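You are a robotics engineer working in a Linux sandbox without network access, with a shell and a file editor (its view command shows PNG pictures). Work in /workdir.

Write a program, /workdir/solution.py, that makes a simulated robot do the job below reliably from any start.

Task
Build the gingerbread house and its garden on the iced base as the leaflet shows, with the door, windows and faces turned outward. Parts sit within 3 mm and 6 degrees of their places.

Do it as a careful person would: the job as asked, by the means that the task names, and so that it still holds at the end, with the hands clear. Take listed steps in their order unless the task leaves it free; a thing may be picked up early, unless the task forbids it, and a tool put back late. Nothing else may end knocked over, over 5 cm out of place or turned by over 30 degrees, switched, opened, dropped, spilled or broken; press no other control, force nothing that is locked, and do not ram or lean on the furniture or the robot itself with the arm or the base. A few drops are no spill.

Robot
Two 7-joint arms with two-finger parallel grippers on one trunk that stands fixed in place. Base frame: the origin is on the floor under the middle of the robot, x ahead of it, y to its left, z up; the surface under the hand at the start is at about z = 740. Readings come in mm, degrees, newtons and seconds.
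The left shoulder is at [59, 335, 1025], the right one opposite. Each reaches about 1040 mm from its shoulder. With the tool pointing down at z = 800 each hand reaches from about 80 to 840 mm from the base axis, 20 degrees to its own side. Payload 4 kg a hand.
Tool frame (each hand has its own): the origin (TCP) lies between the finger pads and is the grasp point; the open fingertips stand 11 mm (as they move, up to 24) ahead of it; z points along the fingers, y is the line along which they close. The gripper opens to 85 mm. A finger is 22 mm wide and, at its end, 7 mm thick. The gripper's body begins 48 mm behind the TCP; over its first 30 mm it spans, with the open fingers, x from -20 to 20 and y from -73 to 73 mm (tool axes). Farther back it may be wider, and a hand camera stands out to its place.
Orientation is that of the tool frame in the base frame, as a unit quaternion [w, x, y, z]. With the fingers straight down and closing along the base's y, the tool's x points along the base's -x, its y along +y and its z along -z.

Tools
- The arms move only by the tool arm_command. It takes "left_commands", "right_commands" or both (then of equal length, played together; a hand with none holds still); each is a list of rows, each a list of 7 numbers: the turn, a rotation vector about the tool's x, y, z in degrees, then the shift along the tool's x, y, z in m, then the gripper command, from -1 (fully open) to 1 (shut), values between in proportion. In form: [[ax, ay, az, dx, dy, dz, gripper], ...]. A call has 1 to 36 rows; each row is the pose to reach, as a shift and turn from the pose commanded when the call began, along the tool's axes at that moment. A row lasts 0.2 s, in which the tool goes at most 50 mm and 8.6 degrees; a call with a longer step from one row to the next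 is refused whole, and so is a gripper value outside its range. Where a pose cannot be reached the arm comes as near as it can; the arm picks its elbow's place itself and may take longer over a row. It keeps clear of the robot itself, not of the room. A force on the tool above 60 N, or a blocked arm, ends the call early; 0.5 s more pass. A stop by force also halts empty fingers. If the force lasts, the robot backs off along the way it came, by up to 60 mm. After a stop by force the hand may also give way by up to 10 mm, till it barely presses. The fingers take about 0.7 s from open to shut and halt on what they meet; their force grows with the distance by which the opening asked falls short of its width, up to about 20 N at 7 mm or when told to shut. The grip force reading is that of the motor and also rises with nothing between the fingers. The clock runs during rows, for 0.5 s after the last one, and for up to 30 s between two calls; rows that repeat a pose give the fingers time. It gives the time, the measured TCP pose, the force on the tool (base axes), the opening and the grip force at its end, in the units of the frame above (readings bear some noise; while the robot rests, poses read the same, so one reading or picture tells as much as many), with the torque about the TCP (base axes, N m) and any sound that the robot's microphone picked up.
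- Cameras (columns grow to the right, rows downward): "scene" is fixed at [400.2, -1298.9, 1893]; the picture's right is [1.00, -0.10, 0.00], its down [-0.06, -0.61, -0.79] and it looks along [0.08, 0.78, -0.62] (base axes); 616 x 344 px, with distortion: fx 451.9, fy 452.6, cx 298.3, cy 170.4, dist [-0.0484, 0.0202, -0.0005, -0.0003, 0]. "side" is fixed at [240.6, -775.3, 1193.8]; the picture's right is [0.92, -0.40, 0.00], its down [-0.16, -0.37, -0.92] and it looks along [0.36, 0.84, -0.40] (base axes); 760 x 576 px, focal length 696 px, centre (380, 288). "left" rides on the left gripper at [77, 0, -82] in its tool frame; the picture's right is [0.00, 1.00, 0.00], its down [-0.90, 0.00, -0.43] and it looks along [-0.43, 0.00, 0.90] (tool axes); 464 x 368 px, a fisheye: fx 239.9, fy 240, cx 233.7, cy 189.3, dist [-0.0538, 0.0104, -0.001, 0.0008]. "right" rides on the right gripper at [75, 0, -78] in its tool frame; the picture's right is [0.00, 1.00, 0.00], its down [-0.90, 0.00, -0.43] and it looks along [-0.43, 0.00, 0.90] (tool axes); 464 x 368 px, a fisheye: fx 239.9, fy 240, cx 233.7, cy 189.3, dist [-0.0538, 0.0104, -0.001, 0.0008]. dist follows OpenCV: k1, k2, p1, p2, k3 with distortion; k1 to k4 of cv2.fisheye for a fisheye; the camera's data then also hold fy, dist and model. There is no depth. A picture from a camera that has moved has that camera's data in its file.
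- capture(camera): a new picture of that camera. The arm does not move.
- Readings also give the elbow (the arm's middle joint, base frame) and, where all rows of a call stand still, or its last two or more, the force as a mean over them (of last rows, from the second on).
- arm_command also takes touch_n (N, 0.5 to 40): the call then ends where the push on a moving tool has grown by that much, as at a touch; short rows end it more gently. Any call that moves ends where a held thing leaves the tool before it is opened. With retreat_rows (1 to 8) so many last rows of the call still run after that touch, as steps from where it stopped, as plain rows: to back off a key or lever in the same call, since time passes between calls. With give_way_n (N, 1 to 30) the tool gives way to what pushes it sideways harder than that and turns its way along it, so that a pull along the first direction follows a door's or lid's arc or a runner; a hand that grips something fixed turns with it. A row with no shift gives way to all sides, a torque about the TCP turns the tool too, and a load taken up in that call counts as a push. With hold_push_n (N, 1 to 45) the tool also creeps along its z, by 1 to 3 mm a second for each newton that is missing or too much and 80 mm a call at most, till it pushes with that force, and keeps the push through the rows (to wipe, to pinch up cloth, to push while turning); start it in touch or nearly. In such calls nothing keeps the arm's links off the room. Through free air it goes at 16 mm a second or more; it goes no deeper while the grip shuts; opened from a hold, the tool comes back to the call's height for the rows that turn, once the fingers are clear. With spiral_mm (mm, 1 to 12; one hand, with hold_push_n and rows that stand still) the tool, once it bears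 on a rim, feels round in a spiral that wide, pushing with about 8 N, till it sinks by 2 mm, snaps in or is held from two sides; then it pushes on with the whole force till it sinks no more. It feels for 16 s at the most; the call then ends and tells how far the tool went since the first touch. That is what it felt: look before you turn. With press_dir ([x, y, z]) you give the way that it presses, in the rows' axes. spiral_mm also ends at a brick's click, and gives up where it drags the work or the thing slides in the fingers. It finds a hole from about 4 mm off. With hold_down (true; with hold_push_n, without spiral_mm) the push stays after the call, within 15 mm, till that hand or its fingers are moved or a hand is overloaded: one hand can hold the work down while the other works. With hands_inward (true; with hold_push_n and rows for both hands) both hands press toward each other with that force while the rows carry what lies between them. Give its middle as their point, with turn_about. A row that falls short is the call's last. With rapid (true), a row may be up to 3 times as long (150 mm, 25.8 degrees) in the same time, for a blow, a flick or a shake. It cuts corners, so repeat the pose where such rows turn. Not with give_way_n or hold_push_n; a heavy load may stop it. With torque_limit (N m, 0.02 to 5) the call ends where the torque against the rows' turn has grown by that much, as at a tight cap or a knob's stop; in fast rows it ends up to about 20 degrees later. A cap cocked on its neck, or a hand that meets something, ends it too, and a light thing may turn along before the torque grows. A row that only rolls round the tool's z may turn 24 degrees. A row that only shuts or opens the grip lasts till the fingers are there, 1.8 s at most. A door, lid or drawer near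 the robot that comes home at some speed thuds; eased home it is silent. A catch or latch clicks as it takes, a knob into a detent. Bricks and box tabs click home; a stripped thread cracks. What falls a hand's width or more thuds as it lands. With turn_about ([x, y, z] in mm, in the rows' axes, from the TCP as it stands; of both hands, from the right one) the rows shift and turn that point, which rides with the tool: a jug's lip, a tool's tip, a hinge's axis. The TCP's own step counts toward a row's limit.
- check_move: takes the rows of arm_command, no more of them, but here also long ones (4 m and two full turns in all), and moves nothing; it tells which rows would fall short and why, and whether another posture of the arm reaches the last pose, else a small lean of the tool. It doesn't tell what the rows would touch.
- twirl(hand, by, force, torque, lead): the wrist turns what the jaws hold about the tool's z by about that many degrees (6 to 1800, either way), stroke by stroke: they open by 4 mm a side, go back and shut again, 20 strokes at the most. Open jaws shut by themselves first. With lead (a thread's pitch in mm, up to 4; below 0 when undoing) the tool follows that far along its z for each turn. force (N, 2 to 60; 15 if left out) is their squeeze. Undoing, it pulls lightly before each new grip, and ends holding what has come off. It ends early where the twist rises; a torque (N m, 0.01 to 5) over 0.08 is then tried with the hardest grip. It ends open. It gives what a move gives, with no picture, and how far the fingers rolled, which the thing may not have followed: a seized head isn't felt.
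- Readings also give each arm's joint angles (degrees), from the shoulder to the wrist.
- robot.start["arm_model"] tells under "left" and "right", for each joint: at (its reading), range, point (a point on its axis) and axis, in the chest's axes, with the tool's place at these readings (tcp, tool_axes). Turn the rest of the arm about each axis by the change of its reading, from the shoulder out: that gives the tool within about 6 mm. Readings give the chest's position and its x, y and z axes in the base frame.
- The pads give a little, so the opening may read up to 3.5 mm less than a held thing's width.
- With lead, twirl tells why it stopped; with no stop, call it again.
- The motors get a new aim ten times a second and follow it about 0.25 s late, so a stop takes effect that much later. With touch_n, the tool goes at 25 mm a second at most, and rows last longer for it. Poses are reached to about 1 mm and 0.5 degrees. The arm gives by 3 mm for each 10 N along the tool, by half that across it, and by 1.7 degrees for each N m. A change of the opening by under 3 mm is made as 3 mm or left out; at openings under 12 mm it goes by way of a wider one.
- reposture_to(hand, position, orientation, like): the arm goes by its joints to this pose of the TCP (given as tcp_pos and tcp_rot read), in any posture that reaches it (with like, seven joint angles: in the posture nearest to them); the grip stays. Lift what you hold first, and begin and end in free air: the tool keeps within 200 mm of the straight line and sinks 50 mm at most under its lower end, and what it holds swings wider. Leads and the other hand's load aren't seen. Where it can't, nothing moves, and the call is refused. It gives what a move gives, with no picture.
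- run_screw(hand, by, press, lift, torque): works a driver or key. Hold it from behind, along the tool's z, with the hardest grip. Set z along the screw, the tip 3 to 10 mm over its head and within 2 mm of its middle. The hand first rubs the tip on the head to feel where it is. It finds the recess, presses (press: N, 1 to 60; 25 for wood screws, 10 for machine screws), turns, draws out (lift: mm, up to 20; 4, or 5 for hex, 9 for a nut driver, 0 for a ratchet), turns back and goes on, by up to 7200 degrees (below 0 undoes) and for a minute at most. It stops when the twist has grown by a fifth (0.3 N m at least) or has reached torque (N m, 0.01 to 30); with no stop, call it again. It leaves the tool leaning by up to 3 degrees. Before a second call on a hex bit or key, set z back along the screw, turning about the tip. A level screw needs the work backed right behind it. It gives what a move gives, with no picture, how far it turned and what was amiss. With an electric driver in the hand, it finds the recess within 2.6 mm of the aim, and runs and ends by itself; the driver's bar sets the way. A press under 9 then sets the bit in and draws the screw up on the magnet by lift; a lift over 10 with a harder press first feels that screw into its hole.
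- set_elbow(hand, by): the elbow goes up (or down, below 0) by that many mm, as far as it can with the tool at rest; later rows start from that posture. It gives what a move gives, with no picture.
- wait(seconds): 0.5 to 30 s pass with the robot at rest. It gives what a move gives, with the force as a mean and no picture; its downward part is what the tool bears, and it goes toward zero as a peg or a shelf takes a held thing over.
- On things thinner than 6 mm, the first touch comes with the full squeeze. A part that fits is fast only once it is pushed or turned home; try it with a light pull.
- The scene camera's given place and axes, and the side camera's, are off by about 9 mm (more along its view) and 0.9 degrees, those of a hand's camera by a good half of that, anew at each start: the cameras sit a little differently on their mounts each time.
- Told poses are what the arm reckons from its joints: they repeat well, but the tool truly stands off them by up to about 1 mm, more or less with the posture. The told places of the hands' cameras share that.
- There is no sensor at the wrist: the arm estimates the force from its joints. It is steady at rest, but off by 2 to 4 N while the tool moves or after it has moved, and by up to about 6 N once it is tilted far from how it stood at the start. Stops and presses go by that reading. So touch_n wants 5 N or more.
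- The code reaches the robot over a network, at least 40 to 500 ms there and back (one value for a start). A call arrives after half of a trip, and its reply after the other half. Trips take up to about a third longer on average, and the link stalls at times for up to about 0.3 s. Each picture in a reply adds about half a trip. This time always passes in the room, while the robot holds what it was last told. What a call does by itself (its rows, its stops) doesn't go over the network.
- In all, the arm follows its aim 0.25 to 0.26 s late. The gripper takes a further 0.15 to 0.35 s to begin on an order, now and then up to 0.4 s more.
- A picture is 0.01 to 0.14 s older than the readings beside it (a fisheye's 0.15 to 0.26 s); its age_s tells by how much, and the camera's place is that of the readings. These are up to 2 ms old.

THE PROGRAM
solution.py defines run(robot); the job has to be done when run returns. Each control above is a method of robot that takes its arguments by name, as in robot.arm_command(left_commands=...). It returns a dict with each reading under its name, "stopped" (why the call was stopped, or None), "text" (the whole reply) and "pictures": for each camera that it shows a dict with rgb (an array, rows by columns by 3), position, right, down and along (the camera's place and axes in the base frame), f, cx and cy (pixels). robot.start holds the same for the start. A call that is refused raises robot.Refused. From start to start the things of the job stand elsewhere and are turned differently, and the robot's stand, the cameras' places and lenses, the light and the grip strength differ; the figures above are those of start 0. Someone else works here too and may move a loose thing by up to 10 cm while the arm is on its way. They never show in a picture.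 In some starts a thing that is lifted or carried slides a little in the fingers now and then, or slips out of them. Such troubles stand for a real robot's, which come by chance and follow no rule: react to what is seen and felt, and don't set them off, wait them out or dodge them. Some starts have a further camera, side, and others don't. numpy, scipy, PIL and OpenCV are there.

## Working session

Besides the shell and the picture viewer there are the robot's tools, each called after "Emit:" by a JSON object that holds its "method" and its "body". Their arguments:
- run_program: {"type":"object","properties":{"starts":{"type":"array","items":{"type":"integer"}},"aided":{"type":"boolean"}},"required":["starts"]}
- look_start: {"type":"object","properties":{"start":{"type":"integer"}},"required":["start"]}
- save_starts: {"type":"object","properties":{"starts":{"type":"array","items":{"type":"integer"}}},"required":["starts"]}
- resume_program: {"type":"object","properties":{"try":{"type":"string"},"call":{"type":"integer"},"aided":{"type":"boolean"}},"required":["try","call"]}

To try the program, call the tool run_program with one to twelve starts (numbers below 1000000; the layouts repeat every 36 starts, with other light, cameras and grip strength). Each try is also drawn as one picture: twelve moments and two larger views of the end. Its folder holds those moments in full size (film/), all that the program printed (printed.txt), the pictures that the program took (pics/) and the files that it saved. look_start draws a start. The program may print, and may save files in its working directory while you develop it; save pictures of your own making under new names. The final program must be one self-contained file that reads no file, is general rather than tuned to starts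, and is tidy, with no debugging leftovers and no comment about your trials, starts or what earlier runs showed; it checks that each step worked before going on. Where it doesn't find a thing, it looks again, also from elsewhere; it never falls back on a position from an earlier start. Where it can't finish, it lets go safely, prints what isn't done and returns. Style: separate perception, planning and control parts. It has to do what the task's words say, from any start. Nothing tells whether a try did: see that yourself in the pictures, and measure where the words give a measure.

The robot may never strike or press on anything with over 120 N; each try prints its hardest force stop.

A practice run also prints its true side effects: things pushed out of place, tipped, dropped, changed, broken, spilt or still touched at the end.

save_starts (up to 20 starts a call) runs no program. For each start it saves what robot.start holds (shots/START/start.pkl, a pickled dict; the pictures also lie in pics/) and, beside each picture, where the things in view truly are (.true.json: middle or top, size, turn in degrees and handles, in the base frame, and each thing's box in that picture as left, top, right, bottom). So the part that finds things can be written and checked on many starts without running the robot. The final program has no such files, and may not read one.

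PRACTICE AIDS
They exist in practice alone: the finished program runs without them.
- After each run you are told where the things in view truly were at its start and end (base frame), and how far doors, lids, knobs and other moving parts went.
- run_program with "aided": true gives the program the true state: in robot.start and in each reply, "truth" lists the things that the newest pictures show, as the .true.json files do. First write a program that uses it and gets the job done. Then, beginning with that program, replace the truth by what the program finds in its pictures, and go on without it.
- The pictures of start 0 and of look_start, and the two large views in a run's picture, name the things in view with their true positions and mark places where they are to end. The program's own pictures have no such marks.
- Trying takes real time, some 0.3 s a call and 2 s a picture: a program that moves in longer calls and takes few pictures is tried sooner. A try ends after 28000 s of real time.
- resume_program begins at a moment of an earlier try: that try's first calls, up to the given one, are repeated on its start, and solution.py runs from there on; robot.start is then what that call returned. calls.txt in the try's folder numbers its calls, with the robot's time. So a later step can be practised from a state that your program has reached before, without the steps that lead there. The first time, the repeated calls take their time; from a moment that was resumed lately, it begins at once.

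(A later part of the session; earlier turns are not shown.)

```bash
cd /workdir && cat src/4_planning.py
```

```text
# =====================================================================================
# Planning
# =====================================================================================

SHOULDERS = {"left": np.array([59.0, 335.0, 1025.0]), "right": np.array([59.0, -335.0, 1025.0])}
UPPER_ARM, FOREARM, WRIST = 421.0, 314.5, 309.5
MAX_REACH, MAX_TWIST = 726.0, 155.0
FINGERS_DOWN = frame(ry=180)
NEAR_EDGE = 275.0       # nothing is moved nearer to the robot than this, lest it leave the table
HOVER = 8.0     # how far a held part stays from everything while it is lined up


class Trouble(Exception):
    """A step did not work or cannot be done."""


def forearm(side, point, axis):
    """The forearm's direction and the wrist's distance from the shoulder, for a TCP and a tool axis."""
    reach = point - WRIST * axis - SHOULDERS[side]
    line, distance = unit(reach), np.clip(norm(reach, axis=-1, keepdims=True), 200.0, 733.0)
    along = (UPPER_ARM ** 2 - FOREARM ** 2 + distance ** 2) / (2 * distance)
    across = unit(np.cross(UP, line))
    elbow = unit(np.cross(line, across) + across * (0.3 if side == "left" else -0.3))
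    return unit(line * (distance - along) - elbow * np.sqrt(UPPER_ARM ** 2 - along ** 2)), norm(reach, axis=-1)


def tool_pose(side, point, axis, twist_angle):
    """The pose with this TCP and tool axis in which the last joint stands at about this angle."""
    y = unit(np.cross(axis, forearm(side, point, axis)[0]))
    return make_pose(np.c_[np.cross(y, axis), y, axis], point) @ frame(rz=twist_angle)


def posture(side, poses):
    """For tool poses: the wrist's distance from the shoulder, its bend and its twist."""
    x, y, axis, point = np.moveaxis(poses[..., :3, :], -1, 0)
    arm, distance = forearm(side, point, axis)
    bend = np.arccos(np.clip(dot(arm, axis), -1, 1))
    return distance, np.degrees(bend), np.degrees(np.arctan2(-dot(arm, y), dot(arm, x)))


def twist(side, poses):
    return posture(side, poses)[2]


def strain(side, poses):
    """How near the arm is to its limits in tool poses; over 1 is out of reach."""
    distance, bend, turn = posture(side, poses)
    return np.max(np.abs([(distance - 540) / (MAX_REACH - 540), (bend - 62) / 50, turn / MAX_TWIST]), axis=0)


def within_reach(side, pose, pivot, limit=MAX_REACH):
    """The pose, leaned about a point toward the shoulder as far as the arm's length needs."""
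    for _ in range(8):
        wrist = pose[:3, 3] - WRIST * pose[:3, 2]
        excess = norm(wrist - SHOULDERS[side]) - limit
        if excess < 0.1:
            break
        axis = np.cross(unit(wrist - SHOULDERS[side]), wrist - pivot)
        pose = turned(pose, unit(axis) * min(math.degrees(excess / norm(axis)), 10.0), pivot)
    return pose


def gaze(side, target, distance, twist_angle, tilt=(0.0, 0.0, 0.0)):
    """A tool pose that points down at a target from a distance, so that its camera has it in clear view."""
    axis = unit(0.15 * unit(target - SHOULDERS[side]) - UP + tilt)
    leaned = within_reach(side, tool_pose(side, target - axis * distance, axis, 0.0), target, 700.0)
    return tool_pose(side, leaned[:3, 3], leaned[:3, 2], twist_angle)


def clearance(boxes, pose, cloud):
    """The distance of boxes, given in the frame of a pose, from the table and from a cloud of points."""
    free = (np.minimum(boxes[:, 0] * pose[2, :3], boxes[:, 1] * pose[2, :3]).sum(1) + pose[2, 3]).min() - TABLE_Z
    free, points = min(free, 20.0), pose[:3, :3].T @ (cloud - pose[:3, 3]).T
    points = points[:, ((points > boxes.min((0, 1))[:, None] - 20) & (points < boxes.max((0, 1))[:, None] + 20)).all(0)]
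    beyond = np.maximum(np.maximum(boxes[:, 0, :, None] - points, points - boxes[:, 1, :, None]), 0)
    return min(free, math.sqrt((beyond ** 2).sum(1).min(initial=np.inf)))


def route(side, start, start_twist, end, opening, load, cloud):
    """Poses from start to end on the lowest arch that keeps the hand and its load clear."""
    boxes, end_twist = hand_boxes(opening), twist(side, end)
    pivot = np.array([0.0, 0.0, fingertip(opening)]) if load is None else load.local[:3, 3]

    def pose_at(share, top):
        progress = share if top is None else smooth((share - 0.12) / 0.76)
        axis, point = (start + (end - start) * progress)[:3, 2:].T
        if top is not None:
            point[2] += (top - point[2]) * smooth(min(share, 1 - share) / 0.3)
        pose = tool_pose(side, point, unit(axis), start_twist + (end_twist - start_twist) * progress)
        return within_reach(side, pose, apply(pose, pivot), MAX_REACH + 3)

    def room(pose):
        free = clearance(boxes, pose, cloud)
        return free if load is None else min(free, clearance(load.model.bounds[None], pose @ load.local, cloud))

    ends = [(pose[:3, 3], room(pose)) for pose in (start, end)]
    best = (-np.inf, None)
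    for lift in (None, 0, 30, 60, 100, 150):
        top = None if lift is None else max(start[2, 3], end[2, 3]) + lift
        poses = [pose_at(share, top) for share in np.linspace(0, 1, 61)[1:]]
        wanted = [min([18.0] + [0.7 * free - 0.5 + 0.2 * norm(pose[:3, 3] - at) for at, free in ends]) for pose in poses]
        spare = min(room(pose) - need for pose, need in zip(poses, wanted))
        best = max(best, (spare, poses), key=lambda entry: entry[0])
        if spare >= 0:
            break
    if best[0] < -9:
        raise Trouble("no clear way for the %s hand" % side)
    return best[1]


class Hold:
    """A way to hold a thing: the tool's pose in the thing's frame and the openings that go with it."""

    def __init__(self, anchor, depth, width, squeezed, play, cost, leans=(0,)):
        self.tool = anchor @ FINGERS_DOWN @ frame(z=depth - fingertip(width))
        self.width, self.squeezed, self.cost, self.leans = width, squeezed, cost, np.array(leans)
        self.wide, self.loose = width + 2 * play, width + play


def face_hold(anchor, cost):
    """A cookie by its faces. It breaks in a harder grip, and it may be leaned in its slot for reach."""
    return Hold(anchor, 12, 7, 6.4, 8, cost, (0, -3, 3, -6, 6))


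def cookie_holds(*anchors):
    """With the hand tilted in the cookie's plane."""
    return [face_hold(frame(x, 0, z, ry=tilt) @ frame(rz=flip), abs(tilt) / 35 + abs(x) / 40)
            for x, z in anchors for tilt in (0, -12, 12, -24, 24, -35, 35) for flip in (0, 180)]


def peg_holds():
    """A gable by one of its pegs, which lets the hand lean far out of its plane."""
    x, z = on_slope(31, 2)
    return [Hold(frame(rz=turn) @ frame(x, 0, z, ry=PITCH) @ frame(rx=tilt, z=abs(tilt) / 16) @ frame(rz=flip), 0, 18, 17.2, 6, 5)
            for turn in (0, 180) for tilt in (-24, -14, 14, 24) for flip in (-90, 90)]


def branch_holds():
    """By the branches on one side, which leaves room for the forked tree."""
    return [face_hold(frame(rz=turn) @ frame(7 + direction(tilt) @ (11, 12, 0), 0, 60 - tilt / 4, ry=tilt) @ frame(rz=flip), tilt / 35)
            for turn in (0, 180) for tilt in (0, 12, 24, 35) for flip in (0, 180)]


def knob_holds():
    """By the knob, with the lowest corner of the fingers just clear of the roof."""
    return [Hold(frame(z=8 + np.abs(direction(tilt)) @ (12, 11, 0), ry=tilt, rz=turn), 12, 19.2, 17.8, 8, abs(tilt) / 40)
            for turn in range(0, 360, 30) for tilt in (0, -14, 14, -27, 27, -40, 40)]


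def cane_holds():
    """Across the hook, which keeps the hand slim toward the house."""
    return [Hold(frame(11, shift, 57 - abs(tilt) / 9, rx=tilt) @ frame(rz=turn), 12, 30, 28.6, 6,
                 abs(tilt) / 35 + abs(shift) / 12)
            for shift in (0, -6, 6) for tilt in (0, -12, 12, -24, 24, -35, 35) for turn in (-90, 90)]


def stick_holds(along=0.0, rolls=(0,)):
    """From above, with the lowest corner of the fingers just under the stick's axis."""
    return [Hold(frame(along + 7 * np.sign(tilt), rx=roll) @ frame(z=11 * abs(direction(tilt)[1]) - 3.4 + abs(roll) / 10, ry=tilt)
                 @ frame(rz=flip), 0, 10, 9.1, 7, abs(tilt) / 20 + abs(roll) / 6 + abs(along) / 20)
            for tilt in (0, -12, 12, -24, 24) for roll in rolls for flip in (0, 180)]


HOLDS = {DOOR_GABLE: cookie_holds((0, 103)) + peg_holds(), WINDOW_GABLE: cookie_holds((0, 103)) + peg_holds(),
         WALL: cookie_holds((0, 62)), FENCE: cookie_holds((0, 24), (-12, 24), (12, 24), (-24, 24), (24, 24)),
         MAN: cookie_holds((0, 57)), SNOWMAN: cookie_holds((0, 47)), FORKED_TREE: cookie_holds((0, 58)),
         POINTED_TREE: branch_holds(), ROOF: knob_holds(), CANE: cane_holds(), STICK: stick_holds()}


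class Place:
    """Where a part belongs: its equally good poses, and its way there along its own z.

    The part is clear of all at 'depth' above its seat, meets what guides it at 'entry', and is let
    go at 'release' from its seat. 'guides' names the places of the parts that it has to fit.
    """

    def __init__(self, name, model, poses, depth=TAB_DEPTH, entry=TAB_DEPTH, guides=(), release=np.eye(4)):
        self.name, self.model, self.poses, self.release = name, model, poses, release
        self.depth, self.entry, self.guides = depth, entry, guides


def leaflet_steps():
    """The places on the base in the order of the leaflet; those in one list take parts that are alike."""
    house, gables = frame(HOUSE_X, np.mean(GABLE_Y)), ("door gable", "window gable")
    slot = {name: frame(*centre) for name, centre in GARDEN_SLOTS.items()}
    x, z = on_slope(ROOF_SIZE[0] / 2 + 0.5, 0)
    ridge = house @ frame(z=APEX + STICK_RADIUS / direction(90 - PITCH)[0])
    sides = (("right", 0), ("left", 180))
    return [[Place("door gable", DOOR_GABLE, [frame(HOUSE_X, GABLE_Y[0])])],
            [Place("window gable", WINDOW_GABLE, [frame(HOUSE_X, GABLE_Y[1], rz=180)])],
            [Place(name + " wall", WALL, [house @ frame(rz=turn) @ frame(50, rz=90)], 80, 46, gables) for name, turn in sides],
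            [Place(name + " roof", ROOF, [house @ frame(rz=turn) @ frame(x, 0, z, ry=PITCH)], 14, 12, gables, frame(z=0.5))
             for name, turn in sides],
            [Place("gingerbread man", MAN, [slot["gingerbread man"]])],
            [Place("snowman", SNOWMAN, [slot["snowman"]])],
            [Place("forked tree", FORKED_TREE, [slot["forked tree"]])],
            [Place("peppermint stick", STICK, [ridge @ frame(rz=turn) for turn in (-90, 90)], 10, 3, (), frame(z=1.0))],
            [Place(name + " fence", FENCE, [slot[name + " fence"]]) for name, _ in sides],
            [Place(name + " cane", CANE, [frame(x, CANE_Y, rz=turn)], release=frame(z=2.5, ry=-2.5))
             for (name, turn), x in zip(sides, CANE_X[::-1])],
            [Place("pointed tree", POINTED_TREE, [slot["forked tree"] @ frame(rz=turn) for turn in (-90, 90)],
                   76, 40, ("forked tree",))]]


def strain_cost(side, tools, limit=1.0):
    """The cost of reaching each of some groups of tool poses; infinite beyond the limit."""
    worst = strain(side, tools).max(-1)
    return np.where(worst > limit, np.inf, 6 * np.maximum(worst - 0.6, 0) ** 2)


def crowding_cost(tools, opening, cloud):
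    free = min(clearance(hand_boxes(opening), tool, cloud) for tool in tools)
    return max(10 - free, 0) / 5 if free > 0.5 else np.inf


class Pick:
    """The cheapest way for one hand to take a part in one hold."""

    def __init__(self, side, part, hold, cloud):
        self.side, self.part, self.hold, self.cost = side, part, hold, np.inf
        tools = np.array([[self.tool(lean, rise) for rise in (0, TAB_DEPTH + 3)] for lean in hold.leans])
        costs = hold.cost + 0.25 * np.abs(hold.leans) + strain_cost(side, tools)
        for k in np.argsort(costs):
            if costs[k] < self.cost:
                cost = costs[k] + crowding_cost(tools[k], self.opening(hold.leans[k]), cloud)
                if cost < self.cost:
                    self.cost, self.lean, self.twist = cost, hold.leans[k], twist(side, tools[k, 0])

    def tool(self, lean, rise=0.0):
        start = level(self.part.pose) if len(self.hold.leans) > 1 else self.part.pose
        return start @ frame(rx=lean) @ frame(z=rise) @ self.hold.tool

    def opening(self, lean):
        """Wide enough to pass the top of a part that does not yet lean as the hand does."""
        if len(self.hold.leans) == 1:
            return self.hold.wide
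        top = apply(inverse(self.tool(lean)) @ self.part.pose, (0, 0, self.part.model.bounds[1, 2]))
        return self.hold.wide + 2 * abs(top[1])


class Plan:
    """A pick, and the pose of a place to which it brings the part."""

    def __init__(self, pick, place, goal):
        self.pick, self.place, self.goal = pick, place, goal
        self.tools = np.array([goal @ place.release @ frame(z=z) @ pick.hold.tool for z in (0, place.depth + HOVER)])
        self.cost = pick.cost


def plans_for(scene, part, places, origin, holds=None):
    """For each place, whose poses are given in the frame 'origin': the plans that touch nothing."""
    cloud = scene.cloud(without=[part])
    around_part = cloud[norm(cloud - part.pose[:3, 3], axis=1) < 300]
    picks = [Pick(side, part, hold, around_part) for side in SHOULDERS for hold in holds or HOLDS[part.model]]
    plans = {}
    for place in places:
        around_place = cloud[norm(cloud - (origin @ place.poses[0])[:3, 3], axis=1) < 300]
        plans[part, place] = [Plan(pick, place, goal) for pick in picks if pick.cost < np.inf for goal in place.poses]
        for plan in plans[part, place]:
            plan.cost += crowding_cost(origin @ plan.tools, plan.pick.hold.loose, around_place)
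    return plans


def cheapest(plans, origin, limit):
    """The cost of the best of some plans, with the reach at the place, and that plan. 99 stands for none."""
    best = (99.0, None)
    for side in SHOULDERS:
        own = [plan for plan in plans if plan.pick.side == side and plan.cost < np.inf]
        if own:
            tools = origin @ np.array([plan.tools for plan in own])
            turning = np.abs(twist(side, tools[:, 0]) - [plan.pick.twist for plan in own]) / 400
            costs = strain_cost(side, tools, limit) + turning + [plan.cost for plan in own]
            best = min(best, (costs.min(), own[costs.argmin()]), key=lambda entry: entry[0])
    return best


def pair_up(plans, origin, limit=1.0):
    """Pairs like parts with their places at the least cost. Gives the costs and plans, cheapest first."""
    parts, places = (list(dict.fromkeys(keys)) for keys in zip(*plans))
    best = {pair: cheapest(options, origin, limit) for pair, options in plans.items()}
    pairings = [[best[pair] for pair in zip(order, places)] for order in itertools.permutations(parts)]
    return sorted(min(pairings, key=lambda pairing: sum(cost for cost, _ in pairing)), key=lambda entry: entry[0])


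def step_plans(scene, parts, places, origin):
    return {pair: plans for part in parts for pair, plans in plans_for(scene, part, places, origin).items()}


def forecast(scene, steps):
    """The plans of all steps, each made as if those before were done and the base stood free."""
    scene, result = scene.copy(), []
    base = scene["base"]
    base.put(shifted(level(base.pose), (0, 3000, 0)), None)
    for places in steps:
        parts = [thing for thing in scene if thing.model is places[0].model]
        if parts[0].model is not STICK:
            result.append(step_plans(scene, parts, places, base.pose))
        for part, place in zip(parts, places):
            part.put(base.pose @ place.poses[0], base)
    return result


def margin(model, pose, cloud):
    """The level distance of points from the outline of a thing; below 0 where they lie inside it."""
    beyond = np.abs(apply(inverse(level(pose)), cloud) - model.middle)[:, :2] - np.ptp(model.bounds, axis=0)[:2] / 2
    return (norm(np.maximum(beyond, 0), axis=1) + np.minimum(beyond.max(1), 0)).min()


def clear_shifts(scene, reach=200):
    """The shifts by which the base can slide in a straight line, nearest first."""
    base = scene["base"]
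    cloud = scene.cloud(without=[thing for thing in scene if thing.model in (BASE, STICK)])
    cloud = cloud[(cloud[:, 2] < TABLE_Z + 30) & (norm(cloud - base.pose[:3, 3], axis=1) < reach + 220)]
    nearest = apply(base.pose, BASE.cloud)[:, 0].min()
    needed, shifts = min(margin(BASE, base.pose, cloud) - 1, 18), [np.zeros(3)]
    for angle in range(0, 360, 10):
        for shift in np.outer(np.arange(12, reach, 12), direction(angle)):
            if margin(BASE, shifted(base.pose, shift), cloud) < needed or nearest + shift[0] < min(nearest, NEAR_EDGE):
                break
            shifts.append(shift)
    return sorted(shifts, key=norm)


def base_shift(scene, steps):
    """The shift of the base that brings all its places within reach; zero if they are."""
    plans, origin = forecast(scene, steps), level(scene["base"].pose)

    def cost(shift, limit):
        return sum(cost for step in plans for cost, _ in pair_up(step, shifted(origin, shift), limit)) + norm(shift) / 15

    if cost(np.zeros(3), 0.98) < 99:
        return np.zeros(3)
    return min((shift for shift in clear_shifts(scene) if shift[0] <= 0), key=lambda shift: cost(shift, 0.96))


def drag_tool(scene, shift):
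    """The hand and the pose in which one open finger stands in the gable's slot, to slide the base by a shift."""
    base, options = scene["base"], []
    along, across = (shift @ base.pose[:3, :3])[:2]
    spot = base.pose @ frame(HOUSE_X + 16, GABLE_Y[0], -5, rz=0 if across > 0 else 180) @ frame(rx=6)
    for side, flip in itertools.product(SHOULDERS, (0, 180)):
        tool = spot @ frame(y=46, rz=flip) @ FINGERS_DOWN @ frame(z=-fingertip(85))
        options.append((strain(side, np.array([tool, shifted(tool, shift)])).max(), side, tool))
    return min(options, key=lambda option: option[0])[1:]


def parking_place(scene, shift):
    """A free spot on the table for the stick, clear of the base's way."""
    base = scene["base"]
    cloud = np.vstack([scene.cloud(without=[scene["peppermint stick"]])[::2]]
                      + [apply(shifted(base.pose, shift * share), BASE.cloud[::3]) for share in (0.5, 1)])
    spots = [frame(x, y, TABLE_Z + STICK_RADIUS, rz=turn) for x in range(340, 741, 25) for y in range(-440, 441, 40)
             for turn in (0, 45, 90, 135)]
    spot = max((spot for spot in spots if stick_axis(spot)[:, 0].min() > NEAR_EDGE + 15),
               key=lambda spot: min(margin(STICK, spot, cloud), 70) - norm(spot[:2, 3] - (480, 0)) / 30)
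    return Place("free spot", STICK, [spot, spot @ frame(rz=180)], 20, 3, (), frame(z=0.5))
```

```bash
cd /workdir && cat src/5_control.py src/6_job.py dev/hook.py dev/m_all.py dev/build.py dev/ed.py dev/lg.sh
```

```text
# =====================================================================================
# Control
# =====================================================================================


class Arm:
    """One arm with its gripper and camera. Poses are true ones, that is, corrected by the calibration."""

    def __init__(self, robot, side, readings):
        self.robot, self.side, self.readings = robot, side, readings
        self.sign = 1 if side == "left" else -1
        chest = make_pose(np.transpose(readings["chest axes"]), readings["chest position"])
        self.calibration = Calibration(readings["arm_model"][side], chest)
        self.aim, self.asked, self.load = self.told, 85.0, None

    def read(self, name):
        return self.readings["%s_%s" % (self.side, name)]

    @property
    def told(self):
        return make_pose(Rotation.from_quat(np.roll(self.read("tcp_rot"), -1)).as_matrix(), self.read("tcp_pos"))

    @property
    def pose(self):
        return self.calibration.bend(self.calibration.joint_axes(self.read("joint angles"))) @ self.told

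    @property
    def opening(self):
        return self.read("gripper_width")

    @property
    def twist(self):
        angle = twist(self.side, self.told)
        return angle + 360 * round((self.sign * self.read("joint angles")[6] - angle) / 360)

    def send(self, steps, **options):
        """One call with these steps from the pose last commanded. Gives why it was stopped, if it was."""
        rows = [[*map(float, step[3:]), *map(float, step[:3] / 1000), 1 - 2 * self.asked / 85] for step in steps]
        self.readings.update(self.robot.arm_command(**{self.side + "_commands": rows}, **options))
        self.aim = self.told if self.readings["stopped"] else self.aim @ from_step(steps[-1])
        return self.readings["stopped"]

    def follow(self, poses, stride=42.0, **options):
        """Moves through poses, by at most 'stride' in a row. Gives why it was stopped, if it was."""
        back = self.told @ inverse(self.pose)
        path = even_steps([self.aim] + [back @ pose for pose in poses], stride, 7.8)
        path.append(path[-1])
        while path:
            steps = (to_step(inverse(self.aim) @ pose) for pose in path[:36])
            steps = list(itertools.takewhile(lambda step: norm(step[3:]) < 165, steps))
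            path = path[len(steps):]
            if self.send(steps, **options):
                return self.readings["stopped"]
        # The commanded pose is not told; it is tracked, and drawn toward the measured one.
        miss = to_step(inverse(self.aim) @ self.told)
        self.aim = self.aim @ from_step(miss * (1.0 if norm(miss) > 4 else 0.3))
        return None

    def travel(self, pose, scene, opening=None):
        """Goes to a pose on a way that clears the things of the scene."""
        self.asked = self.asked if opening is None else opening
        for _ in range(2):
            cloud = scene.cloud(without=[self.load])
            stopped = self.follow(route(self.side, self.pose, self.twist, pose, max(self.opening, self.asked), self.load, cloud))
            if stopped:
                raise Trouble("the %s arm was stopped: %s" % (self.side, stopped))
            if max(gap(self.pose, pose)) < 3:
                return
        raise Trouble("the %s arm falls short" % self.side)

    def grip(self, opening):
        self.asked = opening
        self.send([np.zeros(6)] * 2)

    def look(self):
        picture = self.robot.capture(camera=self.side)["pictures"][self.side]
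        return View(picture, self.calibration, self.read("joint angles"), self.pose, self.opening)


# =====================================================================================
# The job
# =====================================================================================

NOWHERE = frame(x=-5000)
FLAT = (6, 6, 0.4, 0.03, 0.03, 1.5)         # how far a thing on the table may be from where it is thought to be
IN_SLOT = (0.7, 0.7, 0.3, 4, 0.7, 0.6)      # the same for a part that stands in a slot
IN_HAND = (0.7, 0.8, 0.7, 0.4, 0.7, 0.4)    # and for a held part, in the tool's axes


class Builder:
    def __init__(self, robot):
        readings = dict(robot.start)
        self.arms = {side: Arm(robot, side, readings) for side in SHOULDERS}
        self.scene, self.steps, self.filled, self.overviews = Scene(), leaflet_steps(), {}, []
        self.base = self.scene.add(Thing("base", BASE, NOWHERE))
        for name, contents in RACK_CONTENTS.items():
            rack = self.scene.add(Thing(name, RACK, NOWHERE))
            for entry in contents:
                self.scene.add(Thing(*entry, rack))
        for name in ("first roof", "second roof"):
            self.scene.add(Thing(name, ROOF, NOWHERE))
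        self.stick = self.scene.add(Thing("peppermint stick", STICK, NOWHERE))

    def use(self, side):
        """Gives one arm, with the other out of its way."""
        for arm in self.arms.values():
            if arm.side != side:
                self.park(arm)
        return self.arms[side]

    def park(self, arm):
        spot = np.array([340.0, 430.0 * arm.sign, 1040.0])
        if norm(arm.pose[:3, 3] - spot) > 30:
            arm.travel(tool_pose(arm.side, spot, -UP, np.clip(arm.twist, -140, 140)), self.scene)

    def look_at(self, side, target, distance):
        arm = self.use(side)
        arm.travel(gaze(side, target, distance, np.clip(arm.twist, -140, 140)), self.scene)
        return arm.look()

    def survey(self):
        """Finds the base, the racks and the roofs from high above."""
        for arm in self.arms.values():
            arm.travel(tool_pose(arm.side, np.array([500.0, 210.0 * arm.sign, 1160.0]), -UP, 145.0 * arm.sign), self.scene)
        self.overviews = [arm.look() for arm in self.arms.values()]
        for thing in self.scene:
            if thing.model in (BASE, RACK, ROOF) and not locate(self.scene, self.overviews, thing):
                raise Trouble("the %s was not found" % thing.name)

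    def calibrate(self):
        """Looks at the base from all round with each hand, and works out the errors of arms and cameras."""
        views = []
        for side in ("right", "left"):
            arm = self.use(side)
            for k, (distance, angle) in enumerate(((160, 130), (70, 65), (130, 0), (70, -65), (110, -130))):
                tilt = 0.25 * direction(90 + 144 * k)
                arm.travel(gaze(side, self.base.pose[:3, 3], distance, angle * arm.sign, tilt), self.scene)
                views.append(arm.look())
        calibrate(views + self.overviews, self.scene, False)
        if slant(self.base.pose) < 0.8:
            calibrate(views + self.overviews, self.scene, True)
        for thing in self.scene:
            if thing.model in (RACK, ROOF):
                thing.correct(self.scene.fit(self.overviews, thing, (15, 15, 4, 0.7, 0.7, 3), (12, 6, 3, 2)).change)
                self.confirm(self.overviews, thing)
        return views

    def confirm(self, views, thing):
        """Refits a thing that lies on the table. Tells whether it is where it was thought to be."""
        thing.put(frame(*thing.pose[:2, 3], TABLE_Z - thing.model.bounds[0, 2], rz=heading(thing.pose)), None)
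        fit = self.scene.fit(views, thing, FLAT, (10, 5, 3, 2))
        if fit.score > 0.5:
            thing.correct(fit.change)
        return fit.score > 0.5

    def sight(self, view, part):
        """Refits a part that is to be picked up. Tells whether it was seen."""
        if part is self.stick:
            pose = find_stick(self.scene, [view])
            if pose is not None:
                part.put(pose if pose[:3, 0] @ part.pose[:3, 0] > 0 else along_line(pose[:3, 3], -pose[:3, 0]), None)
            return pose is not None
        support = part.parent or part
        if not self.confirm([view], support) and not locate(self.scene, [view], support):
            return False
        if part.parent:
            fit = self.scene.fit([view], part, IN_SLOT, (12, 6, 3, 2))
            part.correct(fit.change)
            return fit.score > 0.35
        return True

    def pick(self, pick):
        """Takes a part and lifts it clear. Gives False if it was not where the pick expects it."""
        arm, part, hold = self.use(pick.side), pick.part, pick.hold
        tip = np.array([0.0, 0.0, fingertip(hold.wide)])

        def above(rise):
            tool = pick.tool(pick.lean, rise)
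            return within_reach(arm.side, tool, apply(tool, tip))

        expected = part.pose
        arm.travel(above(55), self.scene, hold.wide)
        if not self.sight(arm.look(), part):
            self.survey()
            return False
        if max(gap(expected, part.pose)) > 12:
            return False
        arm.follow([above(35)], 15)
        arm.follow([above(rise) for rise in (25, 15, 0)], 10)
        arm.grip(hold.squeezed)
        error = to_step(inverse(arm.pose) @ pick.tool(pick.lean)) * (1, 0, 1, 0, 1, 0)
        part.parent, part.local, arm.load = arm, from_step(error) @ inverse(hold.tool), part
        arm.follow([shifted(arm.pose, part.pose[:3, 2] * (TAB_DEPTH + 3))], 6)
        return True

    def refit_held(self, view, arm):
        fit = self.scene.fit([view], arm.load, IN_HAND, (8, 4, 3, 2), about=arm.pose @ frame(z=12))
        arm.load.correct(fit.change)
        return fit

    def put(self, plan, parent):
        """Brings the held part to its place and lets go."""
        arm, part, place = self.arms[plan.pick.side], plan.pick.part, plan.place

        def above(rise):
            return (parent.pose if parent else np.eye(4)) @ plan.goal @ place.release @ frame(z=rise) @ inverse(part.local)

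        arm.travel(above(place.depth + HOVER), self.scene)
        view = arm.look()
        self.refit_held(view, arm)
        if parent and not self.confirm([view], parent):
            raise Trouble("the base has moved")
        arm.follow([above(place.depth + 2)], 5)
        arm.follow([above(0)], 4)
        self.refit_held(arm.look(), arm)
        part.put(part.pose, parent)
        arm.load = None
        arm.grip(plan.pick.hold.loose)
        back = shifted(arm.pose, part.pose[:3, 2] * 50)
        arm.follow([shifted(arm.pose, part.pose[:3, 2] * 25), within_reach(arm.side, back, back[:3, 3])], 10)
        view = arm.look()
        part.correct(self.scene.fit([view], part, IN_SLOT, (12, 6, 3, 2)).change)

    def find_stick(self, views):
        pose = find_stick(self.scene, views)
        if pose is not None:
            self.stick.put(pose, None)
        return pose is not None

    def fill(self, places):
        """Fills the places of one step."""
        while places := [place for place in places if place.name not in self.filled]:
            parts = [t for t in self.scene if t.model is places[0].model and t.name not in self.filled.values()]
            plan = pair_up(step_plans(self.scene, parts, places, self.base.pose), self.base.pose)[0][1]
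            if plan is None:
                raise Trouble("out of reach")
            if self.pick(plan.pick):
                self.put(plan, self.base)
                self.filled[plan.place.name] = plan.pick.part.name

    def build(self):
        self.survey()
        self.find_stick(self.calibrate() + self.overviews)
        for places in self.steps:
            self.fill(places)
        for arm in self.arms.values():
            self.park(arm)


def run(robot):
    Builder(robot).build()
import pickle, sys, traceback, time, os
np.set_printoptions(precision=2, suppress=True, linewidth=200)
_log = open('log.txt', 'a')
def log(*a): print(*a, file=_log, flush=True)
class _Robot:
    def __init__(s, r, n=0): s.r = r; s.start = r.start; s.Refused = r.Refused; s.n = n; s.truth = {}; s.npic = 0; s.t = r.start.get('time_s', 0)
    def __getattr__(s, name):
        f = getattr(s.r, name)
        def call(**kw):
            s.n += 1
            rep = f(**kw)
            s.t = rep.get('time_s', s.t)
            if name == 'capture': s.pic = rep['pictures'][kw['camera']]; s.truth = rep.get('truth', [])
            txt = rep.get('text', '')
            snd = [l for l in txt.split('\n') if 'sound' in l.lower() or 'crash' in l or 'thud' in l]
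            if rep.get('stopped') or snd: log('   !! call', s.n, name, rep.get('stopped'), snd)
            return rep
        return call
G = {}
def _state(b):
    return dict(things={t.name: (t.local.copy(), getattr(t.parent, 'name', None) or getattr(t.parent, 'side', None)) for t in b.scene},
                arms={s: (a.calibration.values.copy(), a.calibration.table_colour, a.aim, a.asked, a.load and a.load.name) for s, a in b.arms.items()},
                filled=dict(b.filled), readings={k: v for k, v in b.arms['left'].readings.items() if k not in ('pictures', 'truth')}, n=G['r'].n)
def _restore(b, st):
    for n, (l, p) in st['things'].items():
        b.scene[n].local = l; b.scene[n].parent = b.arms.get(p) or b.scene.things.get(p)
    for s, (v, c, aim, asked, load) in st['arms'].items():
        a = b.arms[s]; a.calibration.values = v; a.calibration.table_colour = c; a.aim = aim; a.asked = asked; a.load = b.scene.things.get(load)
    b.filled = dict(st['filled'])
def _wrap(cls, name, before=None, after=None):
    f = getattr(cls, name) if isinstance(cls, type) else cls[name]
    def g(*a, **k):
        if before: before(*a, **k)
        r = f(*a, **k)
        if after: after(r, *a, **k)
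        return r
    if isinstance(cls, type): setattr(cls, name, g)
    else: cls[name] = g
def _after_look(v, arm):
    r = G['r']; r.npic += 1; v.tag = 'v%03d' % r.n
    pickle.dump((r.pic, arm.side, _state(G['b']), r.truth), open(v.tag + '.pkl', 'wb'))
    log('  look', v.tag, arm.side, 't', r.t)
    if arm.load is not None and r.truth:
        p = arm.load.pose; c = apply(p, arm.load.model.middle)
        t = min(r.truth, key=lambda t: norm(np.array(t['centre']) - c))
        log('      true held', t['name'], 'off', inverse(arm.pose)[:3, :3] @ (np.array(t['centre']) - c), 'yaw', t['yaw'], round(heading(p), 1), 'tilt', t['tilt'], round(slant(p), 1))
_wrap(Arm, 'look', after=_after_look)
def _after_fit(f, scene, views, thing, sigma, radii, about=None, start=None, members=None):
    if start is None and sys._getframe(2).f_code.co_name not in ('<listcomp>', 'calibrate'):
        log('    fit', thing.name, f.step, '%d/%d' % (f.hits, f.count))
_wrap(Scene, 'fit', after=_after_fit)
def _after_follow(r, arm, poses, stride=42.0, **o):
    e = to_step(inverse(poses[-1]) @ arm.pose)
    log('  move', G['r'].n, arm.side, poses[-1][:3, 3], 'err', e, 'F', arm.read('ft_force'), 'w', arm.opening, 'j', np.round(arm.read('joint angles')).astype(int), 'tw %.0f' % arm.twist, 't', G['r'].t, r or '')
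_wrap(Arm, 'follow', after=_after_follow)
_wrap(Arm, 'grip', after=lambda r, arm, w: log('  grip', G['r'].n, arm.side, w, arm.opening, arm.read('finger_force')))
_wrap(globals(), 'calibrate', after=lambda r, views, scene, level: log('  cal', level, np.array(r), scene['base'].pose[:3, 3], round(heading(scene['base'].pose), 2), round(slant(scene['base'].pose), 2), *['\n     %s' % a.calibration.values for a in G['b'].arms.values()]))
_wrap(globals(), 'locate', after=lambda r, scene, views, t: log('  locate', t.name, r, t.pose[:3, 3], round(heading(t.pose), 1)))
_wrap(globals(), 'find_stick', after=lambda r, scene, views: log('  stick', None if r is None else (r[:3, 3], round(heading(r), 1), round(slant(r), 1))))
def _before_pick(b, p):
    pickle.dump(_state(b), open('s%03d.pkl' % G['r'].n, 'wb'))
    log('PICK', p.part.name, p.side, 'call', G['r'].n, 'cost %.1f' % p.cost, 'lean', p.lean, 'hold', to_step(p.hold.tool @ FINGERS_DOWN), 'cpu %.0f' % time.process_time())
_wrap(Builder, 'pick', before=_before_pick)
def _after_put(r, b, plan, parent):
    part = plan.pick.part; goal = (parent.pose if parent else np.eye(4)) @ plan.goal
    log('  DONE', plan.place.name, 'est err', to_step(inverse(goal) @ part.pose))
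    if G['r'].truth:
        c = apply(goal, part.model.middle); t = min(G['r'].truth, key=lambda t: norm(np.array(t['centre']) - c))
        log('      true', t['name'], 'off', goal[:3, :3].T @ (np.array(t['centre']) - c), 'yaw', t['yaw'], round(heading(goal), 1), 'tilt', t['tilt'])
_wrap(Builder, 'put', before=lambda b, plan, parent: log('PUT', plan.place.name, 'call', G['r'].n), after=_after_put)
def begin(robot, state=None):
    st = pickle.load(open(state, 'rb')) if state else None
    G['r'] = r = _Robot(robot, st['n'] if st else 0)
    if st: r.start = {**st['readings'], **robot.start}
    G['b'] = b = Builder(r)
    if st: _restore(b, st)
    return b
def run(robot):
    t0 = time.time()
    try: main(robot)
    except Exception: log(traceback.format_exc()); print(traceback.format_exc()[-600:])
    log('END sim', G['r'].t, 'pics', G['r'].npic, 'cpu %.0f' % time.process_time())
    pickle.dump(_state(G['b']), open('end.pkl', 'wb'))
def main(robot):
    begin(robot).build()
import glob,sys
src=''.join(open(f).read() for f in sorted(glob.glob('/workdir/src/[0-9]*.py')))
open('/workdir/sol.py','w').write(src)
if len(sys.argv)>1:
    open('/workdir/solution.py','w').write(src+''.join('\n\n'+open(f).read() for f in sys.argv[1:] if f!='final'))
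def sub(f,a,b):
    f='/workdir/src/'+{1:'1_geometry',2:'2_kit',3:'3_perception',4:'4_planning',5:'5_control',6:'6_job'}[f]+'.py'
    s=open(f).read(); assert s.count(a)==1,(f,a,s.count(a)); open(f,'w').write(s.replace(a,b))
#!/bin/bash
# condensed log: lg.sh run [from-pattern]
sed -n "/${2:-PICK}/,\$p" runs/$1*/log.txt | sed -e 's/ j \[.*\] tw/ tw/' -e 's/  */ /g' -e 's/\[ /[/g' | cut -c1-${W:-150}
```

```bash
cd /workdir && cat dev/t11.py dev/plan.py dev/rv.py dev/vw.py; ls runs shots | head -70; ls start0/pics
```

```text
from dev.plan import *
import sys
ims=[]
for s in map(int,sys.argv[1:]):
    sc=fullscene(s); base=sc['base']; sc.things['peppermint stick']=st=sc.things.pop('stick'); st.name='peppermint stick'
    base.local=on_table(BASE,base.pose); t0=time.time(); out=[]
    sh=base_shift(sc,leaflet_steps()); t1=time.time()-t0
    pk=parking_place(sc,sh); box=apply(shifted(base.pose,sh),[(x,y,0) for x,y in rectangle(0,0,300,220)])
    ims.append(planview(sc,str(s),[(box,(0,255,0)),(stick_axis(pk.poses[0],count=2),(255,255,0))]))
    m=min(margin(BASE,shifted(base.pose,sh*k),stick_axis(st.pose)) for k in (0,.5,1))
    if m<60:
        c,p=pair_up(plans_for(sc,st,[pk],np.eye(4)),np.eye(4))[0]; out.append('park%.1f'%c)
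        if p: st.put(p.goal,None)
    elif st.pose[0,3]<0: st.put(pk.poses[0],None)
    base.local=shifted(base.pose,sh)
    for places in leaflet_steps():
        places=list(places)
        while places:
            parts=[t for t in sc if t.model is places[0].model and t.parent is not base]
            P=step_plans(sc,parts,places,base.pose)
            c,p=pair_up(P,base.pose)[0]
            if p is None:
                part=parts[0]; place=places[0]; goal=place.poses[0]
                out.append('[%s %s]'%(place.name,'PLACE' if P[part,place] else 'PICK'))
            else:
                part,place,goal=p.pick.part,p.place,p.goal; out.append('%s%.1f'%(p.pick.side[0],c))
            part.put(base.pose@goal,base); places.remove(place)
    print('%2d'%s,sh[:2].round(),'m%.0f'%m,' '.join(out),'%.0f %.0fs'%(t1,time.time()-t0),flush=True)
sv('a%s'%sys.argv[1],cv2.resize(grid(ims,6),None,fx=.55,fy=.55,interpolation=cv2.INTER_AREA))
from dev.rv import *
def fullscene(s):
    """true scene with leaflet, tilted base from the start pictures"""
    p=f'/workdir/shots/{s}/scene.pkl'
    sc=truescene(s); T=truth(s)
    if not os.path.exists(p):
        st=pickle.load(open(f'shots/{s}/start.pkl','rb')); C=cals(st)
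        vs=[mkview(st['pictures'][h],st,h,C) for h in ('left','right')]
        L=sc.add(Thing('leaflet',LEAFLET,NOWHERE)); locate(sc,vs,L); B=sc['base'].pose
        if named(T,'base')[0]['tilt']:
            n=sum((sc.fit([v],sc['base'],(15,15,8,4,4,3),(14,8,5,3,2)).change@B)[:3,2] for v in vs); n=unit(n)
            t=named(T,'base')[0]; B=turned(shifted(B,(0,0,t['centre'][2]-748)),unit(np.cross(UP,n))*t['tilt'],B[:3,3])
        pickle.dump((L.pose,B),open(p,'wb'))
    Lp,B=pickle.load(open(p,'rb')); sc.add(Thing('leaflet',LEAFLET,Lp)); sc['base'].local=B
    st=named(T,'stick'); sc['stick'].local=frame(*st[0]['centre'],rz=st[0]['yaw']+90) if st else NOWHERE
    return sc
def planview(sc,title,extra=()):
    im=np.full((400,560,3),110,np.uint8); P=lambda p:(int(280-p[1]/2),int(400-(p[0]-150)/2))
    for t in sc:
        col={BASE:(255,255,255),RACK:(230,200,100),ROOF:(150,80,20),STICK:(255,0,0),LEAFLET:(180,180,255)}.get(t.model,(90,40,0))
        for p in apply(t.pose,t.model.cloud): cv2.circle(im,P(p),2,col,-1)
    B=sc['base'].pose
    for f in apply(B,SLOTS.features.vectors[:,0]): cv2.circle(im,P(f),1,(0,0,0),-1)
    if slant(B)>.5: cv2.arrowedLine(im,P(B[:3,3]),P(B[:3,3]+unit(B[:3,2]*(1,1,0))*120),(0,0,255),2)
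    for pts,c in extra: cv2.polylines(im,[np.array([P(p) for p in pts])],True,c,2)
    cv2.line(im,P((250,560)),P((250,-560)),(0,0,0),1); cv2.putText(im,title,(3,20),0,0.7,(255,255,0),2)
    return im
if __name__=='__main__':
    import sys
    ims=[]
    for s in map(int,sys.argv[1:]):
        sc=fullscene(s); ims.append(planview(sc,'%d t%.0f'%(s,slant(sc['base'].pose))))
    sv('a',grid(ims,3))
"""replay helpers: load views pickled by the hook"""
from dev.tp import *
import glob, os
class _R:
    def __init__(s,start): s.start=start
def builder(st):
    b=Builder(_R(st['readings']))
    for n,(l,p) in st['things'].items():
        if n in b.scene.things:
            b.scene[n].local=l; b.scene[n].parent=b.arms.get(p) or b.scene.things.get(p)
    for s,(v,c,aim,asked,load) in st['arms'].items():
        a=b.arms[s]; a.calibration.values=v; a.calibration.table_colour=c; a.aim=aim; a.asked=asked; a.load=b.scene.things.get(load)
    b.filled=dict(st['filled'])
    return b
def load(path,state=None):
    pic,side,st,tr=pickle.load(open(path,'rb'))
    if state is not None:
        st=dict(st); 
        st['arms']={s:(state['arms'][s][0],state['arms'][s][1])+st['arms'][s][2:] for s in st['arms']}
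    b=builder(st); a=b.arms[side]
    v=View(pic,a.calibration,a.read('joint angles'),a.pose,a.opening); v.tag=os.path.basename(path)[:4]; v.side=side
    return b,v,tr
def endviews(run):
    st=pickle.load(open(run+'/end.pkl','rb')); b=builder(st); vs=[]
    for p in sorted(glob.glob(run+'/v*.pkl')):
        pic,side,s,tr=pickle.load(open(p,'rb')); a=b.arms[side]; a.readings.update(s['readings'])
        v=View(pic,a.calibration,a.read('joint angles'),a.pose,a.opening); v.tag=os.path.basename(p)[:4]; v.side=side; vs.append(v)
    return b,vs
"""vw.py run tag[:thing,...] ... : draw the model features (refitted) on logged views"""
from dev.rv import *
import sys
run=glob.glob('runs/%s*'%sys.argv[1])[0]; ims=[]
for a in sys.argv[2:]:
    tag,_,names=a.partition(':')
    b,v,tr=load('%s/v%03d.pkl'%(run,int(tag)))
    im=up(v.rgb.astype(np.uint8),2)
    for n in [x for x in names.split(',') if x]:
        if n=='held':
            arm=b.arms[v.side]; t=arm.load; f=b.scene.fit([v],t,IN_HAND,(8,4,3,2),about=arm.pose@frame(z=12))
        else:
            t=b.scene[n.replace('_',' ')]; f=b.scene.fit([v],t,FLAT if t.parent is None else IN_SLOT,(10,5,3,2))
        t.correct(f.change); print(tag,t.name,f.step,f.hits,f.count)
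        draw(v,b.scene,b.scene.family(t),im=im)
    cv2.putText(im,tag,(5,25),0,0.8,(255,255,0),2); ims.append(im)
if os.path.exists('v/a.png'): os.remove('v/a.png')
sv('a',grid(ims,2))
runs:
002_start1
004_start0
005_start0
006_start3
007_start3
008_start3
009_start12
009_start15
009_start2
009_start3
010_start15
010_start2
011_start3
012_start3
013_start3
014_start3
015_start14
016_start14

shots:
0
1
10
11
12
13
14
15
16
17
18
19
2
20
21
22
23
24
25
26
27
28
29
3
30
31
32
33
34
35
4
5
6
7
8
9
000_left.json
000_left.png
000_right.json
000_right.png
000_scene.json
000_scene.png
000_side.json
000_side.png
```

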